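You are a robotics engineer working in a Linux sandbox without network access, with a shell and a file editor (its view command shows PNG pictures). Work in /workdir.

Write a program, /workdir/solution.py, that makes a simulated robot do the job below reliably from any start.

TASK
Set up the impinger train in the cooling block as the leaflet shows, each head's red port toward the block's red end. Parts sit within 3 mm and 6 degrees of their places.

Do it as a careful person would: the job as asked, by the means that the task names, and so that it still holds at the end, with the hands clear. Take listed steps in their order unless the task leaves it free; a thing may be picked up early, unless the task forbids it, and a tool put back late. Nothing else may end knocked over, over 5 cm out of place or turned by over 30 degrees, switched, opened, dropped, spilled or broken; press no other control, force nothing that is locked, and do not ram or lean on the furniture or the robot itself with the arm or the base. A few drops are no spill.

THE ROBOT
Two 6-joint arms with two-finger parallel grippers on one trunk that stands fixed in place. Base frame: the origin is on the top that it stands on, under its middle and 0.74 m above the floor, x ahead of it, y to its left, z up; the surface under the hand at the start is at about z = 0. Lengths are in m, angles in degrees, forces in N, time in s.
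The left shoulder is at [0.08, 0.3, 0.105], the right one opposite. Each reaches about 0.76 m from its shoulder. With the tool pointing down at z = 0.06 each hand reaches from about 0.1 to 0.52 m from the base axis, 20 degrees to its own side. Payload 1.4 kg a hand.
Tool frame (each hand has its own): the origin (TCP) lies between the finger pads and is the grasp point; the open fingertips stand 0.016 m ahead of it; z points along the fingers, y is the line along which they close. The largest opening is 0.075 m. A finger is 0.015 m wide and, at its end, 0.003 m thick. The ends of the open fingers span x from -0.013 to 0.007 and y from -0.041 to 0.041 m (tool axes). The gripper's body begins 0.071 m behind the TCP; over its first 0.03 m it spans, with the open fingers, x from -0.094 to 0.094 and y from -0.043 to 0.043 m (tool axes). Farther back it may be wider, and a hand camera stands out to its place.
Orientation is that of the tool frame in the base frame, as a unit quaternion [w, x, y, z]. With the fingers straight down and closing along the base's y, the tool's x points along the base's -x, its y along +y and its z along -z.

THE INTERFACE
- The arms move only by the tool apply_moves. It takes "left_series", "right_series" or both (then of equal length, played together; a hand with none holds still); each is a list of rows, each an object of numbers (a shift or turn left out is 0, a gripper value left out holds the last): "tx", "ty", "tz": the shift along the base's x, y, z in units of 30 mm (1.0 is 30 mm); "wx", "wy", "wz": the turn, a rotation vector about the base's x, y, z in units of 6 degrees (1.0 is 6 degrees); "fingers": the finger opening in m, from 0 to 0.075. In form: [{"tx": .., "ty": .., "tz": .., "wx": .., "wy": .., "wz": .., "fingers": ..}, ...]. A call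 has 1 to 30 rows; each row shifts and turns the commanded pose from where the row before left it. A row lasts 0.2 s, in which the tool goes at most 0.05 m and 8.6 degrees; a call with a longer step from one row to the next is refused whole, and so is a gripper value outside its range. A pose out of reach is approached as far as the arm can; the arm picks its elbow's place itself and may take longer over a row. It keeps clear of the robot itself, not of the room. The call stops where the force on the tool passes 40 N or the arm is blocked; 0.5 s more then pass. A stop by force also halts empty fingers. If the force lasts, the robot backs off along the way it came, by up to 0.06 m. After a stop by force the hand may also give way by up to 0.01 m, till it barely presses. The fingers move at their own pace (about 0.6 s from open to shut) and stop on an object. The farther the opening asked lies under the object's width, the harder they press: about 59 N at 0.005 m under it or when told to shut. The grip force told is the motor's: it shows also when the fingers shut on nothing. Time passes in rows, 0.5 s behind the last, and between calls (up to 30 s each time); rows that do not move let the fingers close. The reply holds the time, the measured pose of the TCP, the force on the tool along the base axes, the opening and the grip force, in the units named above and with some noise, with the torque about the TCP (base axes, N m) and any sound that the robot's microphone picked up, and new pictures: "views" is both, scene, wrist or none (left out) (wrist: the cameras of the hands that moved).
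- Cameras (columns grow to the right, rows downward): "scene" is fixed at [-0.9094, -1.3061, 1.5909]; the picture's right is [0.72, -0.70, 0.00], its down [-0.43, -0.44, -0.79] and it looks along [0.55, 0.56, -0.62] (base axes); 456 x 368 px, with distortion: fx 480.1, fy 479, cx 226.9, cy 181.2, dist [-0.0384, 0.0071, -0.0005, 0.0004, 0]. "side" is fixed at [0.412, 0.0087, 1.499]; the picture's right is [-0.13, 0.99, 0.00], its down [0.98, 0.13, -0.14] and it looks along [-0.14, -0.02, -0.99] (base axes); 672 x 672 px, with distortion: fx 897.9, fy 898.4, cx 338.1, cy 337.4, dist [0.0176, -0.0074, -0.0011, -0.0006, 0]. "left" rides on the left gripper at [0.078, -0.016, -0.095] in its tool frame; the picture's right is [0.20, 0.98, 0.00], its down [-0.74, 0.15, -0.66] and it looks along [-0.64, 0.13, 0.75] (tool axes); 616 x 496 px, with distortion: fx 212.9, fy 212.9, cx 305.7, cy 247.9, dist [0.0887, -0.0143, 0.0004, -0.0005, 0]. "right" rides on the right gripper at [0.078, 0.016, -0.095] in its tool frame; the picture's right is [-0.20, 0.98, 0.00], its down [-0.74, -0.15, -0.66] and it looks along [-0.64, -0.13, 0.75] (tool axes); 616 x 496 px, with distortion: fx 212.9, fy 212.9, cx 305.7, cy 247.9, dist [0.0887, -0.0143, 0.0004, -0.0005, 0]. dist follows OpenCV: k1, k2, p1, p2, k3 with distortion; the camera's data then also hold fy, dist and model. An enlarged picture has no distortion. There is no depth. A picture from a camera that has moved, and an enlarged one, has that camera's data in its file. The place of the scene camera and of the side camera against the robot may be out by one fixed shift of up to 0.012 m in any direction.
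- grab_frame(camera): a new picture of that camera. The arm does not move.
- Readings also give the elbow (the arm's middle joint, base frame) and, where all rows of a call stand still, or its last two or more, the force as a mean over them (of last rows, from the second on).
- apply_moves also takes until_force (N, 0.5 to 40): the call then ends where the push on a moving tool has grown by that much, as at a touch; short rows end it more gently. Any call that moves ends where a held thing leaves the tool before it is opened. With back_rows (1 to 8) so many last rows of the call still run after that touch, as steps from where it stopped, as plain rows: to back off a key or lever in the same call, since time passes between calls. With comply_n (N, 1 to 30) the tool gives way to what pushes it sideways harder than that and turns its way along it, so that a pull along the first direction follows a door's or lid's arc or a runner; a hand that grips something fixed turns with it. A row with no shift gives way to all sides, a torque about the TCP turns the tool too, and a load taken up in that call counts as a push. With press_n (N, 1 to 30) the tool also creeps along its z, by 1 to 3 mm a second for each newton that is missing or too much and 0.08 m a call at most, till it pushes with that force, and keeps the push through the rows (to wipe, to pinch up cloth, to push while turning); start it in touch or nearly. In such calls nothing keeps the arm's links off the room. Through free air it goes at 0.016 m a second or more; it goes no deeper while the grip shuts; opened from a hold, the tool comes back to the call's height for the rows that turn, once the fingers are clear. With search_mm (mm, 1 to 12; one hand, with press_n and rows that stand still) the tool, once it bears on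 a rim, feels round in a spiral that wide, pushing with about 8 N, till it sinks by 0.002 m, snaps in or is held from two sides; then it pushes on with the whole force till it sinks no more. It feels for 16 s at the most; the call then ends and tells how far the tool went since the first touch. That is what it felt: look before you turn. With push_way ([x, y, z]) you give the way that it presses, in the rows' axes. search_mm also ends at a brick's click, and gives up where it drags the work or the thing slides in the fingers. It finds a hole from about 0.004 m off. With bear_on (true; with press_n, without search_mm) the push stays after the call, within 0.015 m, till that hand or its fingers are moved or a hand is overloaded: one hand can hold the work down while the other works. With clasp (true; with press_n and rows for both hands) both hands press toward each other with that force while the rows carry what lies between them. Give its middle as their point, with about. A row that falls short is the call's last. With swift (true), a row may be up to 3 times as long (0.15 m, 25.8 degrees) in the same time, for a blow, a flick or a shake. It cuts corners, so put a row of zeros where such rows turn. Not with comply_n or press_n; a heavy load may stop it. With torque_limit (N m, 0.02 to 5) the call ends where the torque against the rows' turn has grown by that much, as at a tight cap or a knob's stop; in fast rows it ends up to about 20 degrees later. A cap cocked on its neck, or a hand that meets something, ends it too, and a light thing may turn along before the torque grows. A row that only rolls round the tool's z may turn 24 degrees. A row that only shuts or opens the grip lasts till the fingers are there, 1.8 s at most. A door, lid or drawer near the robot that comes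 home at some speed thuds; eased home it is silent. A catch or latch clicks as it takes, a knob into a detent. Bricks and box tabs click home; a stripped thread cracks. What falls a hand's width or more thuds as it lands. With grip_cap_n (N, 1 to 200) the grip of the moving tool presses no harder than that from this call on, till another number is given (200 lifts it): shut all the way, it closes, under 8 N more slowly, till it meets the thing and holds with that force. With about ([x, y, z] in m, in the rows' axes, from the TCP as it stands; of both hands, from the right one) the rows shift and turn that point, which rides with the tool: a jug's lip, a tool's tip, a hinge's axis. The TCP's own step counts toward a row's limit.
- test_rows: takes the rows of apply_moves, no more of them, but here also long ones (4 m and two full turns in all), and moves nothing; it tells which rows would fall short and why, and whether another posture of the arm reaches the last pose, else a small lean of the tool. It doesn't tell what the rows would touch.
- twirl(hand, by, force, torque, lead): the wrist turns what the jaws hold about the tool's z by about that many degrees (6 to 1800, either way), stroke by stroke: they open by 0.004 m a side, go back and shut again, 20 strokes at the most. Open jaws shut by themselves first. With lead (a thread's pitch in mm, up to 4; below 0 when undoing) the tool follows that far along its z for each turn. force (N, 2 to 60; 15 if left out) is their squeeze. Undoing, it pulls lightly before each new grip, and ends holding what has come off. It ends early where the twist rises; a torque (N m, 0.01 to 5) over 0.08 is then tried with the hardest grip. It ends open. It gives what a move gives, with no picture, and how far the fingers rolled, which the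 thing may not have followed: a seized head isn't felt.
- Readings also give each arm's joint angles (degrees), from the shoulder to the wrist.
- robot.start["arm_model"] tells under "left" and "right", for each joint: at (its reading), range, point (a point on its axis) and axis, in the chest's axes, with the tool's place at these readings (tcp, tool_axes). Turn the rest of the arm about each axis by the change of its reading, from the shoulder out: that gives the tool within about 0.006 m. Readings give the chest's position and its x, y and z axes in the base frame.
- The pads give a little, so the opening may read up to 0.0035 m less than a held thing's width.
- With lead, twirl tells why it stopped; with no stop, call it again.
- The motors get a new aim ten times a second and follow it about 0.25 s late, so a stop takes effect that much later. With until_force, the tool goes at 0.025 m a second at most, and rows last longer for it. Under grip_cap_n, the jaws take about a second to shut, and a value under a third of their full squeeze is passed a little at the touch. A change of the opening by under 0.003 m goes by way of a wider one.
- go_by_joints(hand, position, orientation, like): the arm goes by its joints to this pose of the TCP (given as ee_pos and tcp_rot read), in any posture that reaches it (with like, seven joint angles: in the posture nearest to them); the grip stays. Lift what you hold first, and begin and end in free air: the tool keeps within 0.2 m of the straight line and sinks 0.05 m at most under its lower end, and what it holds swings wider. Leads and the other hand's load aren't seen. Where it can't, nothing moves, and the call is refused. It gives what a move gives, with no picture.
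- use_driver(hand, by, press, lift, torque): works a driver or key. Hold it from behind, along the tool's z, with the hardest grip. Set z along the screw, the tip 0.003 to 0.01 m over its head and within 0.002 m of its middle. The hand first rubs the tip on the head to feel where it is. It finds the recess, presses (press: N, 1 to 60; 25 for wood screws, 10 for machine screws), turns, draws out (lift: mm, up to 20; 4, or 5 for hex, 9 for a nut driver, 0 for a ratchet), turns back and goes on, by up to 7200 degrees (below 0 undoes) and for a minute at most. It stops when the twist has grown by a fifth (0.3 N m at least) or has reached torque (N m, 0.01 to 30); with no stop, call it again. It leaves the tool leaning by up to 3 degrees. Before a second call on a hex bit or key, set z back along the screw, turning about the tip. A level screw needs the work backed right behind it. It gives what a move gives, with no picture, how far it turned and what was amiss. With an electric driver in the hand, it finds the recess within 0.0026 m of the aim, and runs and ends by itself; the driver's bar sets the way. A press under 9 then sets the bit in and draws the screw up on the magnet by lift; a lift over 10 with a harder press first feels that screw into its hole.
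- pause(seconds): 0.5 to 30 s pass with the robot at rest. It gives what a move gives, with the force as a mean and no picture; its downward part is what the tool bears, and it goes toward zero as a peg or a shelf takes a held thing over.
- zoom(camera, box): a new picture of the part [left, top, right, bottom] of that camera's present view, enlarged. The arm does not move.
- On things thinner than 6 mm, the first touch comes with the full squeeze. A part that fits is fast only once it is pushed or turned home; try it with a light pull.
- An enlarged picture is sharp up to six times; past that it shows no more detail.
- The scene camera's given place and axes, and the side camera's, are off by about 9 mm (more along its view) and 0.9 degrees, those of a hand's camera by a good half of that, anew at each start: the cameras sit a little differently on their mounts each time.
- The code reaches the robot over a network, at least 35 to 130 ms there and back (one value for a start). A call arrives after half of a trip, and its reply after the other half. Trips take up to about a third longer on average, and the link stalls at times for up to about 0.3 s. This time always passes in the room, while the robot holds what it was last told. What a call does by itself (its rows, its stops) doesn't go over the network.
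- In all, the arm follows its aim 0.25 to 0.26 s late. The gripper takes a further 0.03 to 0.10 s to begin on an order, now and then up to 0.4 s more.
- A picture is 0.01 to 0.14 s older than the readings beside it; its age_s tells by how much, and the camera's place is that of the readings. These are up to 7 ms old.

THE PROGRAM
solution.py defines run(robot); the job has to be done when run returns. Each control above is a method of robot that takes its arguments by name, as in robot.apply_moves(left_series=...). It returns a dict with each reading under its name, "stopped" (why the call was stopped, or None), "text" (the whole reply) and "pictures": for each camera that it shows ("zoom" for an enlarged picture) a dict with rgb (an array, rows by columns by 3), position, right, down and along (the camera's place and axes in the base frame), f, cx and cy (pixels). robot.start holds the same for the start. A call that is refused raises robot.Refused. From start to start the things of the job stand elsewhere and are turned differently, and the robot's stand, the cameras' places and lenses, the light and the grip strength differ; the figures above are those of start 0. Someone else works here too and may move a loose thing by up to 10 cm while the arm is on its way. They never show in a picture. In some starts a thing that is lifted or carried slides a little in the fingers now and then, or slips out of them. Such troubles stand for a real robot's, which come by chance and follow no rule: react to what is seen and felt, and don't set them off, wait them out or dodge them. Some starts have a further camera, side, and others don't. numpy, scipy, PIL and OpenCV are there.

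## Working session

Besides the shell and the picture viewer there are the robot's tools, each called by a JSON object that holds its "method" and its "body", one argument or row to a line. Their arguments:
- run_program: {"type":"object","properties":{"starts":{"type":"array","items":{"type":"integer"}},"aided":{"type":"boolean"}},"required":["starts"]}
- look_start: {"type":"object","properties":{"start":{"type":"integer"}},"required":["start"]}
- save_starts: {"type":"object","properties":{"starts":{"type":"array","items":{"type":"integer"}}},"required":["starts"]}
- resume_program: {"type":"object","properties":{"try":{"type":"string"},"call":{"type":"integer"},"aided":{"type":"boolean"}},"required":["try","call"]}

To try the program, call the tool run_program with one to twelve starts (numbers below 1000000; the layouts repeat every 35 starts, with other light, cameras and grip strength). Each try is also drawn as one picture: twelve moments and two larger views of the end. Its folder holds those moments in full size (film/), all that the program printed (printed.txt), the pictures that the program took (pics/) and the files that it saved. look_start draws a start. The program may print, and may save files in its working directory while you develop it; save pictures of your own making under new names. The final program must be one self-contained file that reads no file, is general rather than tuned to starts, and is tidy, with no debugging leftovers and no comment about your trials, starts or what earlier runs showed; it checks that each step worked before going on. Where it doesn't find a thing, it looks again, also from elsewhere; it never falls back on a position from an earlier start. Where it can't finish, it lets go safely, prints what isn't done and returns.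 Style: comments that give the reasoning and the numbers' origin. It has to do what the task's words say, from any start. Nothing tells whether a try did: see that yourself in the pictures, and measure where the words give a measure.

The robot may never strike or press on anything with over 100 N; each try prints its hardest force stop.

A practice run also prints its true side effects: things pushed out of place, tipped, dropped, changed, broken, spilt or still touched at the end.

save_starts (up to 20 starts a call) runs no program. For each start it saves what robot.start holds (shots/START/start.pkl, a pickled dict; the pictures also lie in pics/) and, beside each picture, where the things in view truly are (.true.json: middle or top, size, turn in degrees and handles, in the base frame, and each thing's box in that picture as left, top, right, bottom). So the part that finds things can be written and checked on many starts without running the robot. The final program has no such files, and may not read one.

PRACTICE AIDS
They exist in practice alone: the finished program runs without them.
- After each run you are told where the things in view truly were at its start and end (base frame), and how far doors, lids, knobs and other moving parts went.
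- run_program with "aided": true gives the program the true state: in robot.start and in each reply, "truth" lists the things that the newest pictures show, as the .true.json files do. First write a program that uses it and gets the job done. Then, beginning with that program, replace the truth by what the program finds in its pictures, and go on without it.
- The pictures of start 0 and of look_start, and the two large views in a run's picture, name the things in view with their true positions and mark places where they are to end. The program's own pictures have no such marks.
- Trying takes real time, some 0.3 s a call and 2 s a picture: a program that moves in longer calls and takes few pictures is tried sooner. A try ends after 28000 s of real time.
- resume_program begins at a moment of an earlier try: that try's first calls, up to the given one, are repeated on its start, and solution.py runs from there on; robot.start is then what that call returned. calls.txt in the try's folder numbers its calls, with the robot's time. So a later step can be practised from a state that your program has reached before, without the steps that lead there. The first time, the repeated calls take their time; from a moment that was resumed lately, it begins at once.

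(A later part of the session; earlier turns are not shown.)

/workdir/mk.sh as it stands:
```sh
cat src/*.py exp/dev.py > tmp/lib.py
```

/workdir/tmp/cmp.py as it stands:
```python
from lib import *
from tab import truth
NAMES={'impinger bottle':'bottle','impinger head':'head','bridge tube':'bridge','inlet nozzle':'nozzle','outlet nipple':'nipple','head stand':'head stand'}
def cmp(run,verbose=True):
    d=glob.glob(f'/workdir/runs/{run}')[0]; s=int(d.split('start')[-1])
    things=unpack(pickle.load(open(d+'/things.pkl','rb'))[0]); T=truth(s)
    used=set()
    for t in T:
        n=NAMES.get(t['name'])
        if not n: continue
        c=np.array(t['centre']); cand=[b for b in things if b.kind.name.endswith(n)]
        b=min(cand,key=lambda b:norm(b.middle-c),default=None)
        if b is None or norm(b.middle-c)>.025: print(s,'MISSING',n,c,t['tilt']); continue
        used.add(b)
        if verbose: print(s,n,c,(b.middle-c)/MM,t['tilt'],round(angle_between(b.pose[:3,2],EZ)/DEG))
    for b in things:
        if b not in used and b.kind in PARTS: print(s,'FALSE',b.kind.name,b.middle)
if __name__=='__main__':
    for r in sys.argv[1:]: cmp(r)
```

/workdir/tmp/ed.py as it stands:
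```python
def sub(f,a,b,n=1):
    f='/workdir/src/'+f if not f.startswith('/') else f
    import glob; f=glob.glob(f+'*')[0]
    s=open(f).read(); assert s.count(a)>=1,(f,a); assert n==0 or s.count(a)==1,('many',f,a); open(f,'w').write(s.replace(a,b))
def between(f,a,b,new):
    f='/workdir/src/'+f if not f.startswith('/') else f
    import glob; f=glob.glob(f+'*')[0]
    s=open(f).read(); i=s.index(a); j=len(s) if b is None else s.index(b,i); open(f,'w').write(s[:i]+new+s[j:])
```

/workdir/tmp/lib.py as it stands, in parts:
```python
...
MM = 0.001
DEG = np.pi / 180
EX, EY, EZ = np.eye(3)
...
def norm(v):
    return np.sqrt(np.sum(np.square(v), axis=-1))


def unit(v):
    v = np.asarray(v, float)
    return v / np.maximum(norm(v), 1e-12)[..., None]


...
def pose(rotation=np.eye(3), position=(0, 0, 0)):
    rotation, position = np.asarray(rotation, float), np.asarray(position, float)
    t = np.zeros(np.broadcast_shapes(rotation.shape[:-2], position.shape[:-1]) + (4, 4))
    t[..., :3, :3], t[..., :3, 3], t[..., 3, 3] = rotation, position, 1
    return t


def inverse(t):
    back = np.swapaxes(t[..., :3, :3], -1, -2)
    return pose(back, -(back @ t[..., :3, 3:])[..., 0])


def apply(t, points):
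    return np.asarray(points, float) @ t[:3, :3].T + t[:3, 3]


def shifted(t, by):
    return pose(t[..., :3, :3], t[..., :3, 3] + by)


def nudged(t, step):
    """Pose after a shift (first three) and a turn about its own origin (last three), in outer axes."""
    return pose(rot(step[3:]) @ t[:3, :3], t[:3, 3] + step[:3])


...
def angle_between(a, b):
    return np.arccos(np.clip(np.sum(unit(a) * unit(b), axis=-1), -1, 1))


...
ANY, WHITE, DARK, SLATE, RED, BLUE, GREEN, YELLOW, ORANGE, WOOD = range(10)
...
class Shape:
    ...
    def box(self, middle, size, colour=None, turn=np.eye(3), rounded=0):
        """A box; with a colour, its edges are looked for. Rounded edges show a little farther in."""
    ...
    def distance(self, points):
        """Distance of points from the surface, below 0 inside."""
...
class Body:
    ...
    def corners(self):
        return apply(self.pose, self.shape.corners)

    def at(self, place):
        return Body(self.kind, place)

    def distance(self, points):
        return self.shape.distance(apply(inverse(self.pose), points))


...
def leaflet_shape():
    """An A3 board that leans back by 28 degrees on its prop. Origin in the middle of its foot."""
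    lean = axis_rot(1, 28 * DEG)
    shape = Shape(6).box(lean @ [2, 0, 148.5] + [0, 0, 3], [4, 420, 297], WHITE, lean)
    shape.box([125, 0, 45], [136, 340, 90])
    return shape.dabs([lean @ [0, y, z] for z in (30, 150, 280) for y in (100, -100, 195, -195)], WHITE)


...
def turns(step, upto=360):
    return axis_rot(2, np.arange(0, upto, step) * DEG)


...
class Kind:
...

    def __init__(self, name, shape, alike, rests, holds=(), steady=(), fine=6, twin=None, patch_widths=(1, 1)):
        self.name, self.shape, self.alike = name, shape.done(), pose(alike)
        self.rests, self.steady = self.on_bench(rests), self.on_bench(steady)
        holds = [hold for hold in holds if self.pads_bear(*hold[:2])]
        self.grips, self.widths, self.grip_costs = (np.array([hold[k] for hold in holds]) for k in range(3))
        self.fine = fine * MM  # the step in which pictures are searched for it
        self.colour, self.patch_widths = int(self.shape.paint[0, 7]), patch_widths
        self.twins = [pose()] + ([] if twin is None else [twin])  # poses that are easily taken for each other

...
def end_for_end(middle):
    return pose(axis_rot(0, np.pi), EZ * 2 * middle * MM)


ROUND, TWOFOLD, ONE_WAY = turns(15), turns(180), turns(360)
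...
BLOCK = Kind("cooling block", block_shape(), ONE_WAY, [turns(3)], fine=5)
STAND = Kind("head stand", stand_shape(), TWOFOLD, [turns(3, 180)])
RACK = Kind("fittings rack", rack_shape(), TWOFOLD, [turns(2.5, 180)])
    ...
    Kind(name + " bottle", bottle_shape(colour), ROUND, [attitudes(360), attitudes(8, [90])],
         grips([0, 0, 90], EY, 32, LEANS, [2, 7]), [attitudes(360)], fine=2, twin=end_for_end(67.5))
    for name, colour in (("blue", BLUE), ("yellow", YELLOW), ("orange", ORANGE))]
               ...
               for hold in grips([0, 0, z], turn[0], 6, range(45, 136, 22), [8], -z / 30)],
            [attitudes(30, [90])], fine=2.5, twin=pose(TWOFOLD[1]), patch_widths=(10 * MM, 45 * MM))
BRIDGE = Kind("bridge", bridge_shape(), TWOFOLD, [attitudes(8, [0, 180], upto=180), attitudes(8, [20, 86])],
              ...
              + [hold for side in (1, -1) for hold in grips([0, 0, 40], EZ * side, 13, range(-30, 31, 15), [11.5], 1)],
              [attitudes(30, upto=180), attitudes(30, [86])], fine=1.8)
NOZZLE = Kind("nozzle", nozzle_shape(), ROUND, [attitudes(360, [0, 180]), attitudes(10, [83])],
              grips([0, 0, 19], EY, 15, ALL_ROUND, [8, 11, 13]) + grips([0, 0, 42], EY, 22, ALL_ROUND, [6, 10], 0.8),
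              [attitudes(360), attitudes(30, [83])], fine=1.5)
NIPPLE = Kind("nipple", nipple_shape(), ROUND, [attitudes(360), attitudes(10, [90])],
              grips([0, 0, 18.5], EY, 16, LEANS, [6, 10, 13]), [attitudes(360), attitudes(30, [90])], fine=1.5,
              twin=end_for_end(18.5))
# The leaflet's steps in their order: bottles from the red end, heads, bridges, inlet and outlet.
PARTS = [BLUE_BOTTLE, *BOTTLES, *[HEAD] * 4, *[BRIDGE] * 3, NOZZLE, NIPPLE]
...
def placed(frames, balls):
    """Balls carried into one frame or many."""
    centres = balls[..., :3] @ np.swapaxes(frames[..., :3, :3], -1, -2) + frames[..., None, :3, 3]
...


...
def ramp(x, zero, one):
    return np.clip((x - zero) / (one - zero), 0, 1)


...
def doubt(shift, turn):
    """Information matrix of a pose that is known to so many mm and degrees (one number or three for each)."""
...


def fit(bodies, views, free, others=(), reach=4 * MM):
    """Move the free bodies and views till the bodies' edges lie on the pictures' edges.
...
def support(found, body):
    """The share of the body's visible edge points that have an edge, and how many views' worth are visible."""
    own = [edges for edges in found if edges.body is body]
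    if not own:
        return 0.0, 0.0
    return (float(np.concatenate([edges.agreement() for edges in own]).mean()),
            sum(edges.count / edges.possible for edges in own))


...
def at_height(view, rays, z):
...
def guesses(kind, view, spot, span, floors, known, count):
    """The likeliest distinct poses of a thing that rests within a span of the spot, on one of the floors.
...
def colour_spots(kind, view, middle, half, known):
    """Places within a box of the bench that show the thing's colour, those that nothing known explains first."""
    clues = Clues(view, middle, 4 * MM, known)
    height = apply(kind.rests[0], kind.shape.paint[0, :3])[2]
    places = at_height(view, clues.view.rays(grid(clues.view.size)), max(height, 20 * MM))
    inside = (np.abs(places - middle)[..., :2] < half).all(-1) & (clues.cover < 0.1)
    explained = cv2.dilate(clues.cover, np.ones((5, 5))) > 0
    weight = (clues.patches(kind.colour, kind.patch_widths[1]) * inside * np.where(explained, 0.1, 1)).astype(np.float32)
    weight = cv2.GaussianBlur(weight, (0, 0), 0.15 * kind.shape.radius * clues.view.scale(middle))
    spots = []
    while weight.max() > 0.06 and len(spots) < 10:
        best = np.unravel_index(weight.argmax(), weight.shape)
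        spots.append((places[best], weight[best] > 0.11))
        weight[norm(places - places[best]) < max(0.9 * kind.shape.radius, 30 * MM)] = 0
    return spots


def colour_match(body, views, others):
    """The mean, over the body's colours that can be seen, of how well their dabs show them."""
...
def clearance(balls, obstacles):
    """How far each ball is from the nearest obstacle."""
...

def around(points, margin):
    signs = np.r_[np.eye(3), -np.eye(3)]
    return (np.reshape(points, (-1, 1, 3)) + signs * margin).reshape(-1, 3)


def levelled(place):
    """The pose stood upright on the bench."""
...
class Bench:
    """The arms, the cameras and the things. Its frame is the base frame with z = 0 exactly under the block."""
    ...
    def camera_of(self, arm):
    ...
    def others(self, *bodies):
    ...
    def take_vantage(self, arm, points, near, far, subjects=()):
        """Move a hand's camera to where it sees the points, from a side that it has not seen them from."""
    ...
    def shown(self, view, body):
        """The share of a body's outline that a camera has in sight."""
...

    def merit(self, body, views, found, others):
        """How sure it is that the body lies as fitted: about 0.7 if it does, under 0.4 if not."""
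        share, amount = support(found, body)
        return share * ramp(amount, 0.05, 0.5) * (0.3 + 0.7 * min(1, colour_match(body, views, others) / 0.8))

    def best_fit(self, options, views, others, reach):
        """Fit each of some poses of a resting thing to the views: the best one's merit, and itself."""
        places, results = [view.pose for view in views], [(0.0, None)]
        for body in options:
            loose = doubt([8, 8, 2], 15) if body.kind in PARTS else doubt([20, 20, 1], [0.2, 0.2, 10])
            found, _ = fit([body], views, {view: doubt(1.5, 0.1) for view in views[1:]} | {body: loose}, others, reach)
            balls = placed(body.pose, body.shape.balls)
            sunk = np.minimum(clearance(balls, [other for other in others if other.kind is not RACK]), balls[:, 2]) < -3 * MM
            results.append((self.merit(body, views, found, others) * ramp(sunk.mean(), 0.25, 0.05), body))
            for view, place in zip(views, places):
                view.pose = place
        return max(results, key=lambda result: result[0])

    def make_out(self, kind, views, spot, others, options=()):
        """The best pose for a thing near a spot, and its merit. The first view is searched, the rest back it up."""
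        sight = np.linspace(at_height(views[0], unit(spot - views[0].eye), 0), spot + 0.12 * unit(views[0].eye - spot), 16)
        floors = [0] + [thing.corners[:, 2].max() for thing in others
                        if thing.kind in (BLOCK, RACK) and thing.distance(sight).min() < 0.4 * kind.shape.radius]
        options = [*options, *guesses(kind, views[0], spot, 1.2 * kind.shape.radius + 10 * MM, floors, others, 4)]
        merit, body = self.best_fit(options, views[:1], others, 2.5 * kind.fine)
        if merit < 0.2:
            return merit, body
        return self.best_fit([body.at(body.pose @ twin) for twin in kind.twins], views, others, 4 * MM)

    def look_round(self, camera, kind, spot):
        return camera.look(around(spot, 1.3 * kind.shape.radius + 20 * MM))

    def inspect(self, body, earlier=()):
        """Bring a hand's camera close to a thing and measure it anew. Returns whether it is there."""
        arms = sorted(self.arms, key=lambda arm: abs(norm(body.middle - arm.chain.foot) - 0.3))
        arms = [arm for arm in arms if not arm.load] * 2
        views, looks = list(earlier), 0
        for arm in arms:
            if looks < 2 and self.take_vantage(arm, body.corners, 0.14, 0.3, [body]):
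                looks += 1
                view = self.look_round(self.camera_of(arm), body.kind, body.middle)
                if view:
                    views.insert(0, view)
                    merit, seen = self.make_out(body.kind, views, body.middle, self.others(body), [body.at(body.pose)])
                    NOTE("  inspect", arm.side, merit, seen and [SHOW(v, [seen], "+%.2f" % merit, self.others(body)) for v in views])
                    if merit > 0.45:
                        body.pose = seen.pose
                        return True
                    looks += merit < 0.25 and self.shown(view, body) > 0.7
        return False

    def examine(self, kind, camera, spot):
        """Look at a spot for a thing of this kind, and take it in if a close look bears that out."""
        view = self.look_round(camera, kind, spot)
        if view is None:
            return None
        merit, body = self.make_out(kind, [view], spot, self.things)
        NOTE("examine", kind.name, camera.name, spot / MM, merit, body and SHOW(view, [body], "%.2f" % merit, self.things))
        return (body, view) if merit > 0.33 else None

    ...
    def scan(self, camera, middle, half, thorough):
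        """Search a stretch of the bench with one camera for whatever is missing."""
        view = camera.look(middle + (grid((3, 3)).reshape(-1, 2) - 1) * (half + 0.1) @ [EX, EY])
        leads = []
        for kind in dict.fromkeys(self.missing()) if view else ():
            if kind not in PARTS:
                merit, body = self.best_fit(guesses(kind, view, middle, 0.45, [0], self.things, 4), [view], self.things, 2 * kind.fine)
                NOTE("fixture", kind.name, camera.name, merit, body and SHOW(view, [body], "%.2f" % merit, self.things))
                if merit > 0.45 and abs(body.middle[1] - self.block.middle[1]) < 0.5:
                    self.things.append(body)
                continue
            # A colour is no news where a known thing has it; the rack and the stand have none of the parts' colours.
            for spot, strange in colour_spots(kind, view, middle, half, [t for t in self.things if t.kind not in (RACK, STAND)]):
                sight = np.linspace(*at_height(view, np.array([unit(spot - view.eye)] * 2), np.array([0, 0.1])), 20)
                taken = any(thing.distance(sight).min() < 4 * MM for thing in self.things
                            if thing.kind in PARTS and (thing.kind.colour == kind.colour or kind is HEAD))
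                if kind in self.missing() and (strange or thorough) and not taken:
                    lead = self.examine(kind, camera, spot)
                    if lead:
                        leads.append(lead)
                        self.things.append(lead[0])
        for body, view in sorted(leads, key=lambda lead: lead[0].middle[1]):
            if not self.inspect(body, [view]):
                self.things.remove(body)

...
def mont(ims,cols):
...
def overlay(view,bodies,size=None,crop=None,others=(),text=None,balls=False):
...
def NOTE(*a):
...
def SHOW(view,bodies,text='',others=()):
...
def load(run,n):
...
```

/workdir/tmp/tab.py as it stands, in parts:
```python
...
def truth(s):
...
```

```bash
cd /workdir/tmp; python3 - <<'E'
from ed import *
between('60_','    def best_fit(self','    def look_round','''    def best_fit(self, options, views, others, reach):
        """Fit each of some poses of a resting thing to the views: the best one's merit, and itself."""
        places, results = [view.pose for view in views], [(0.0, None)]
        for body in options:
            loose = doubt([8, 8, 2], 15) if body.kind in PARTS else doubt([20, 20, 1], [0.2, 0.2, 10])
            found, _ = fit([body], views, {view: doubt(3, 0.1) for view in views[1:]} | {body: loose}, others, reach)
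            balls = placed(body.pose, body.shape.balls)
            sunk = np.minimum(clearance(balls, [other for other in others if other.kind is not RACK]), balls[:, 2]) < -4 * MM
            double = any(other.kind is body.kind and norm(other.middle - body.middle) < 0.3 * body.shape.radius
                         and other.pose[:3, 2] @ body.pose[:3, 2] > 0.8 for other in others)
            if not double:
                results.append((self.merit(body, views, found, others) * ramp(sunk.mean(), 0.25, 0.05), body))
            for view, place in zip(views, places):
                view.pose = place
        return max(results, key=lambda result: result[0])

    def make_out(self, kind, views, spot, others, believed=None):
        """The best pose for a thing near a spot, and its merit. The first view is searched, the rest back it up."""
        sight = np.linspace(at_height(views[0], unit(spot - views[0].eye), 0), spot + 0.12 * unit(views[0].eye - spot), 16)
        floors = [0] + [thing.corners[:, 2].max() for thing in others
                        if thing.kind in (BLOCK, RACK) and thing.distance(sight).min() < 0.4 * kind.shape.radius]
        options = guesses(kind, views[0], spot, 1.2 * kind.shape.radius + 10 * MM, floors, others, 4)
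        if believed:
            options += [believed.at(believed.pose) for _ in range(2)]
            fit(options[-1:], views[:1], {options[-1]: doubt([6, 6, 2], 1)}, others, 10 * MM)
        merit, body = self.best_fit(options, views[:1], others, 2.5 * kind.fine)
        if merit < 0.2:
            return merit, body
        for view in views[1:]:  # two cameras disagree by some millimetres
            fit([body], [view], {view: doubt(5, 0.05)}, others, 9 * MM)
        return self.best_fit([body.at(body.pose @ twin) for twin in kind.twins], views, others, 3.5 * MM)

''')
sub('60_',"self.others(body), [body.at(body.pose)])","self.others(body), body)")
sub('30_',"fine=6, twin=None,","fine=6, twins=(),")
sub('30_',"[pose()] + ([] if twin is None else [twin])","[pose(), *twins]")
sub('30_',"twin=end_for_end(67.5)","twins=[end_for_end(67.5)]")
sub('30_',"twin=end_for_end(18.5)","twins=[end_for_end(18.5)]")
sub('30_',"twin=pose(TWOFOLD[1])","twins=pose(turns(30)[1:])")
sub('30_',"shape.box([125, 0, 45], [136, 340, 90])","shape.box([125, 0, 45], [136, 340, 90]).box([40, 0, 18], [36, 340, 36])")
sub('45_',"np.ones((5, 5))) > 0","np.ones((9, 9))) > 0")
sub('60_','''            # A colour is no news where a known thing has it; the rack and the stand have none of the parts' colours.
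            for spot, strange in colour_spots(kind, view, middle, half, [t for t in self.things if t.kind not in (RACK, STAND)]):
''','''            # A colour is no news on a known thing, except on the black rack and the bluish stand.
            plain = (RACK,) if kind.colour == BLUE else (RACK, STAND)
            for spot, strange in colour_spots(kind, view, middle, half, [t for t in self.things if t.kind not in plain]):
''')
E
cd ..; sh mk.sh; cd tmp; cat > t20.py <<'E'
from lib import *
from tab import truth
from cmp import NAMES
import re
B=Bench.__new__(Bench); ims=[]; good={}
for run in sys.argv[1:]:
    T=[t for t in truth(int(run.split('start')[1])) if t['name'] in NAMES]
    for l in open(f'../runs/{run}/note.txt'):
        if 'inspect' not in l or '#' not in l: continue
        ns=[int(x) for x in re.findall(r'#(\d+)',l)]
        L=[load(run,n) for n in ns]
        pic=pickle.load(open(f'../runs/{run}/v/{ns[-1]}.pkl','rb'))['pic']; v0,b0,_,_=load(run,pic); b0=b0[0]
        views=[x[0] for x in L]; t0=time.time()
        m,b=B.make_out(b0.kind,views,b0.middle,L[0][2],b0)
        if b is None: continue
        t=min([t for t in T if b.kind.name.endswith(NAMES[t['name']])],key=lambda t:norm(b.middle-t['centre']))
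        ok=norm(b.middle-t['centre'])<.009 and abs(angle_between(b.pose[:3,2],EZ)/DEG-t['tilt'])<4
        if ok: good.setdefault(b.kind.name.split()[-1],[]).append(round(m,2))
        if (ok and m<.48) or (not ok and (m>.3 or norm(b0.middle-t['centre'])<.012)):
            print(run,ns,b.kind.name,'%.2f'%m,ok,(b.middle-t['centre'])/MM,round(angle_between(b.pose[:3,2],EZ)/DEG),t['tilt'],'%.1fs'%(time.time()-t0))
            ims+=[overlay(v,[b],320,[b],L[0][2],f'{run[9:]} {n} {m:.2f}') for v,n in zip(views[:2],ns)]
for k,v in good.items(): print(k,np.sort(v))
if ims: cv2.imwrite('o.png',mont(ims[:24],6))
E
python3 t20.py 010_start2 010_start9 010_start18 010_start31
```

```text
010_start2 [38, 39] bridge 0.63 False [ 0.92 -2.3   1.19] 8 0 0.2s
010_start18 [32, 33] head 0.48 False [143.4   54.68 -34.09] 83 104 0.8s
010_start18 [36, 37] head 0.38 False [ 1.19  3.71 -1.16] 76 104 0.9s
010_start31 [45, 46, 47] head 0.37 True [ 0.33 -2.72 -1.93] 180 180 1.3s
010_start31 [59, 60, 61] head 0.07 False [ -4.24 -20.24   5.3 ] 90 90 0.2s
010_start31 [62, 63] head 0.46 False [ 2.49 -4.14  7.7 ] 98 90 0.6s
010_start31 [64, 65] head 0.15 False [-52.28 -42.06  30.6 ] 132 90 0.5s
010_start31 [76, 77] head 0.21 False [-22.63 -78.15  33.8 ] 132 90 0.9s
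010_start31 [89, 90] blue bottle 0.38 False [ 2.3   1.43 29.83] 179 0 0.2s
010_start31 [91, 92, 93] blue bottle 0.32 False [ 2.6  -2.18 27.06] 179 0 0.2s
head [0.37 0.49 0.52 0.55 0.73 0.73 0.81 0.82 0.83 0.83 0.84 0.84 0.85 0.85 0.85 0.85 0.89]
nipple [0.6  0.61 0.61 0.61 0.63 0.66 0.66]
nozzle [0.68 0.68 0.68 0.74]
bottle [0.56 0.61 0.63 0.64 0.64 0.68 0.68 0.68 0.69 0.7  0.7  0.71 0.72 0.74 0.76 0.78 0.79 0.8 ]
bridge [0.53 0.53 0.53 0.55 0.56 0.56 0.6  0.6  0.6  0.63 0.66 0.68 0.69 0.7  0.71]
```

View /workdir/tmp/o.png

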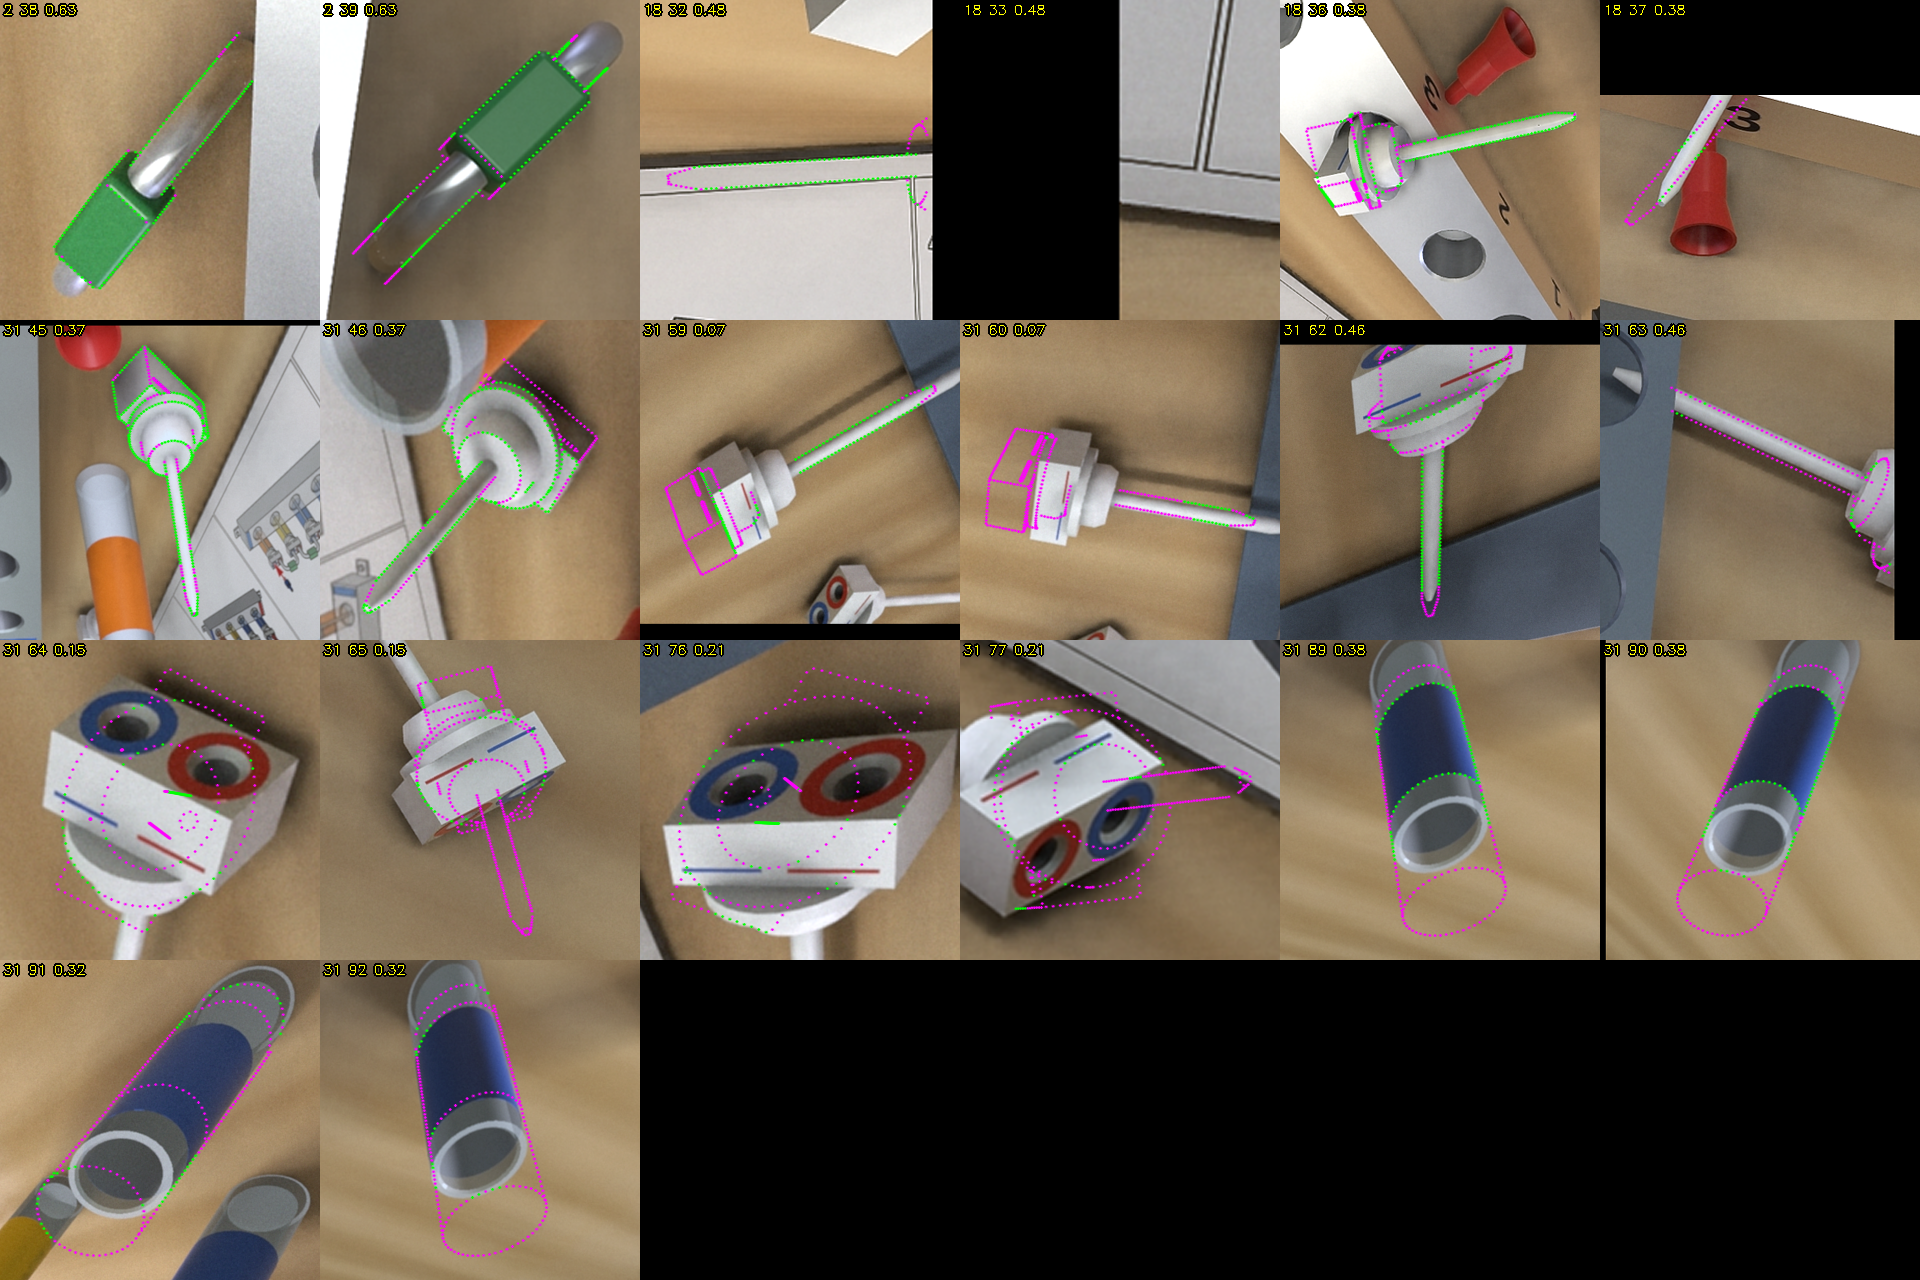

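```bash
cd /workdir/tmp; python3 - <<'E'
from ed import *
between('60_','    def merit(self','    def look_round','''    def merit(self, body, views, found, others):
        """How sure it is that the body lies as fitted: about 1 if it does, under SURE if not."""
        share, amount = support(found, body)
        colour = 0.3 + 0.7 * min(1, colour_match(body, views, others) / 0.8)
        return share / body.kind.crisp * ramp(amount, 0.1, 0.55) * colour

    def best_fit(self, options, views, others, reach, tilt=15):
        """Fit each of some poses of a resting thing to the views: the best one's merit, and itself."""
        places, results = [view.pose for view in views], [(0.0, None)]
        for body in options:
            loose = doubt([8, 8, 2], [tilt, tilt, 15]) if body.kind in PARTS else doubt([20, 20, 1], [0.2, 0.2, 10])
            found, _ = fit([body], views, {view: doubt(3, 0.1) for view in views[1:]} | {body: loose}, others, reach)
            balls = placed(body.pose, body.shape.balls)
            solid = [other for other in others if other.kind not in (RACK, BLOCK, *BOTTLES)]
            sunk = np.minimum(clearance(balls, solid), balls[:, 2]) < -5 * MM
            double = any(other.kind is body.kind and norm(other.middle - body.middle) < 0.3 * body.shape.radius
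                         and other.pose[:3, 2] @ body.pose[:3, 2] > 0.8 for other in others)
            if not double:
                results.append((self.merit(body, views, found, others) * ramp(sunk.mean(), 0.3, 0.1), body))
            for view, place in zip(views, places):
                view.pose = place
        return max(results, key=lambda result: result[0])

    def shaken(self, body, twin):
        """A nearby pose to start a fit from. It turns about the bulk of the thing, which the picture pins down best."""
        pivot = pose(position=np.median(body.corners, axis=0))
        step = self.rng.normal(size=6) * np.repeat([3 * MM, 12 * DEG], 3)
        return body.at(nudged(pivot, step) @ inverse(pivot) @ body.pose @ twin)

    def make_out(self, kind, views, spot, others, believed=None):
        """The best pose for a thing near a spot, and its merit. The first view is searched, the rest back it up."""
        sight = np.linspace(at_height(views[0], unit(spot - views[0].eye), 0), spot + 0.12 * unit(views[0].eye - spot), 16)
        floors = [0] + [thing.corners[:, 2].max() - sunk for thing in others for sunk in (0, 10 * MM)
                        if thing.kind in (BLOCK, RACK) and thing.distance(sight).min() < 0.4 * kind.shape.radius]
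        options = guesses(kind, views[0], spot, 1.2 * kind.shape.radius + 10 * MM, floors, others, 4)
        if believed:
            options += [believed.at(believed.pose) for _ in range(2)]
            fit(options[-1:], views[:1], {options[-1]: doubt([6, 6, 2], 1)}, others, 10 * MM)
        merit, body = self.best_fit(options, views[:1], others, 2.5 * kind.fine)
        if merit < 0.3:
            return merit, body
        for tries in range(4):
            options = [self.shaken(body, twin) if tries else body.at(body.pose @ twin) for twin in kind.twins]
            merit, body = max((merit, body), self.best_fit(options, views[:1], others, (3.5 + 3 * tries) * MM),
                              key=lambda result: result[0])
            if merit > 0.88 or not believed:
                break
        for view in views[1:]:  # two cameras disagree by some millimetres
            fit([body], [view], {view: doubt(5, 0.05)}, others, 9 * MM)
        results = [(0.85 * merit, body), self.best_fit([body.at(body.pose)], views, others, 2.5 * MM)]
        if body.pose[2, 2] > np.cos(12 * DEG):  # what stands nearly upright most likely stands upright
            upright = shifted(levelled(body.pose), body.middle - apply(levelled(body.pose), body.shape.middle))
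            merit, body = self.best_fit([body.at(upright)], views, others, 3.5 * MM, tilt=0.15)
            results.append((1.1 * merit, body))
        return max(results, key=lambda result: result[0])

''')
sub('40_','''and how many views' worth are visible."""''','''and how much of it the best view shows."""''')
sub('40_',"sum(edges.count / edges.possible","max(edges.count / edges.possible")
sub('30_',"fine=6, twins=(),","fine=6, crisp=0.65, twins=(),")
sub('30_',"        self.colour, self.patch","        self.crisp = crisp  # the share of its edges that a picture usually shows\n        self.colour, self.patch")
sub('30_',"fine=2, twins","fine=2, crisp=0.68, twins")
sub('30_',"fine=2.5, twins","fine=2.5, crisp=0.83, twins")
sub('30_',"fine=1.8)","fine=1.8, crisp=0.62)")
sub('30_',"[83])], fine=1.5)","[83])], fine=1.5, crisp=0.7)")
sub('60_','def around(','SURE = 0.72  # true fits have a merit of 0.8 to 1.2, false ones stay under 0.65\n\n\ndef around(')
between('60_','    def inspect(self','    def examine','''    def inspect(self, body, earlier=()):
        """Bring a hand's camera close to a thing and measure it anew. Returns whether it is there."""
        arms = sorted(self.arms, key=lambda arm: abs(norm(body.middle - arm.chain.foot) - 0.3))
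        views, doubts = list(earlier), 0
        for arm in [arm for arm in arms if not arm.load] * 3:
            if doubts < 3 and self.take_vantage(arm, around(body.corners, 8 * MM), 0.15, 0.3, [body]):
                view = self.look_round(self.camera_of(arm), body.kind, body.middle)
                if view:
                    views = [view] + views[:1]
                    merit, seen = self.make_out(body.kind, views, body.middle, self.others(body), body)
                    NOTE("  inspect", arm.side, merit, seen and [SHOW(v, [seen], "+%.2f" % merit, self.others(body)) for v in views])
                    if merit > 0.45:
                        body.pose = seen.pose
                    if merit > SURE:
                        return True
                    doubts += 3 if merit < 0.45 and self.shown(view, body) > 0.7 else 1
        return False

''')
sub('60_',"if merit > 0.33 else","if merit > 0.5 else")
sub('60_',"if merit > 0.45 and abs","if merit > SURE and abs")
E
cd ..; sh mk.sh; cd tmp; sed -i 's/ims=\[\]; good={}/ims=[]; good={}; B.rng=np.random.default_rng(0)/; s/m<.48/m<.8/; s/m>.3 or norm(b0.middle-t\[.centre.\])<.012/m>.55/' t20.py; python3 t20.py 010_start2 010_start9 010_start18 010_start31
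```

```text
010_start9 [110, 111, 112] head 0.55 False [335.1  323.17  18.47] 105 90 1.7s
010_start31 [43, 44] head 0.62 True [ 0.69 -0.45 -0.59] 180 180 1.5s
010_start31 [45, 46, 47] head 0.62 True [ 0.19 -2.3  -1.73] 179 180 1.6s
010_start31 [69, 70] head 0.73 True [ 0.41 -0.7  -1.41] 180 180 1.7s
head [0.62 0.62 0.73 0.88 0.88 0.88 0.98 0.99 0.99 1.   1.   1.01 1.02 1.02 1.03 1.03 1.03 1.04 1.07]
bridge [0.92 0.92 0.94 0.97 0.97 0.99 1.   1.06 1.07 1.1  1.11 1.17 1.2  1.22 1.25 1.25]
nipple [1.   1.01 1.02 1.04 1.04 1.09 1.11]
nozzle [0.95 1.03 1.05 1.15]
bottle [0.88 0.92 0.97 0.98 1.03 1.03 1.04 1.09 1.1  1.12 1.13 1.13 1.15 1.17 1.18 1.21 1.24 1.28 1.28 1.29]
```

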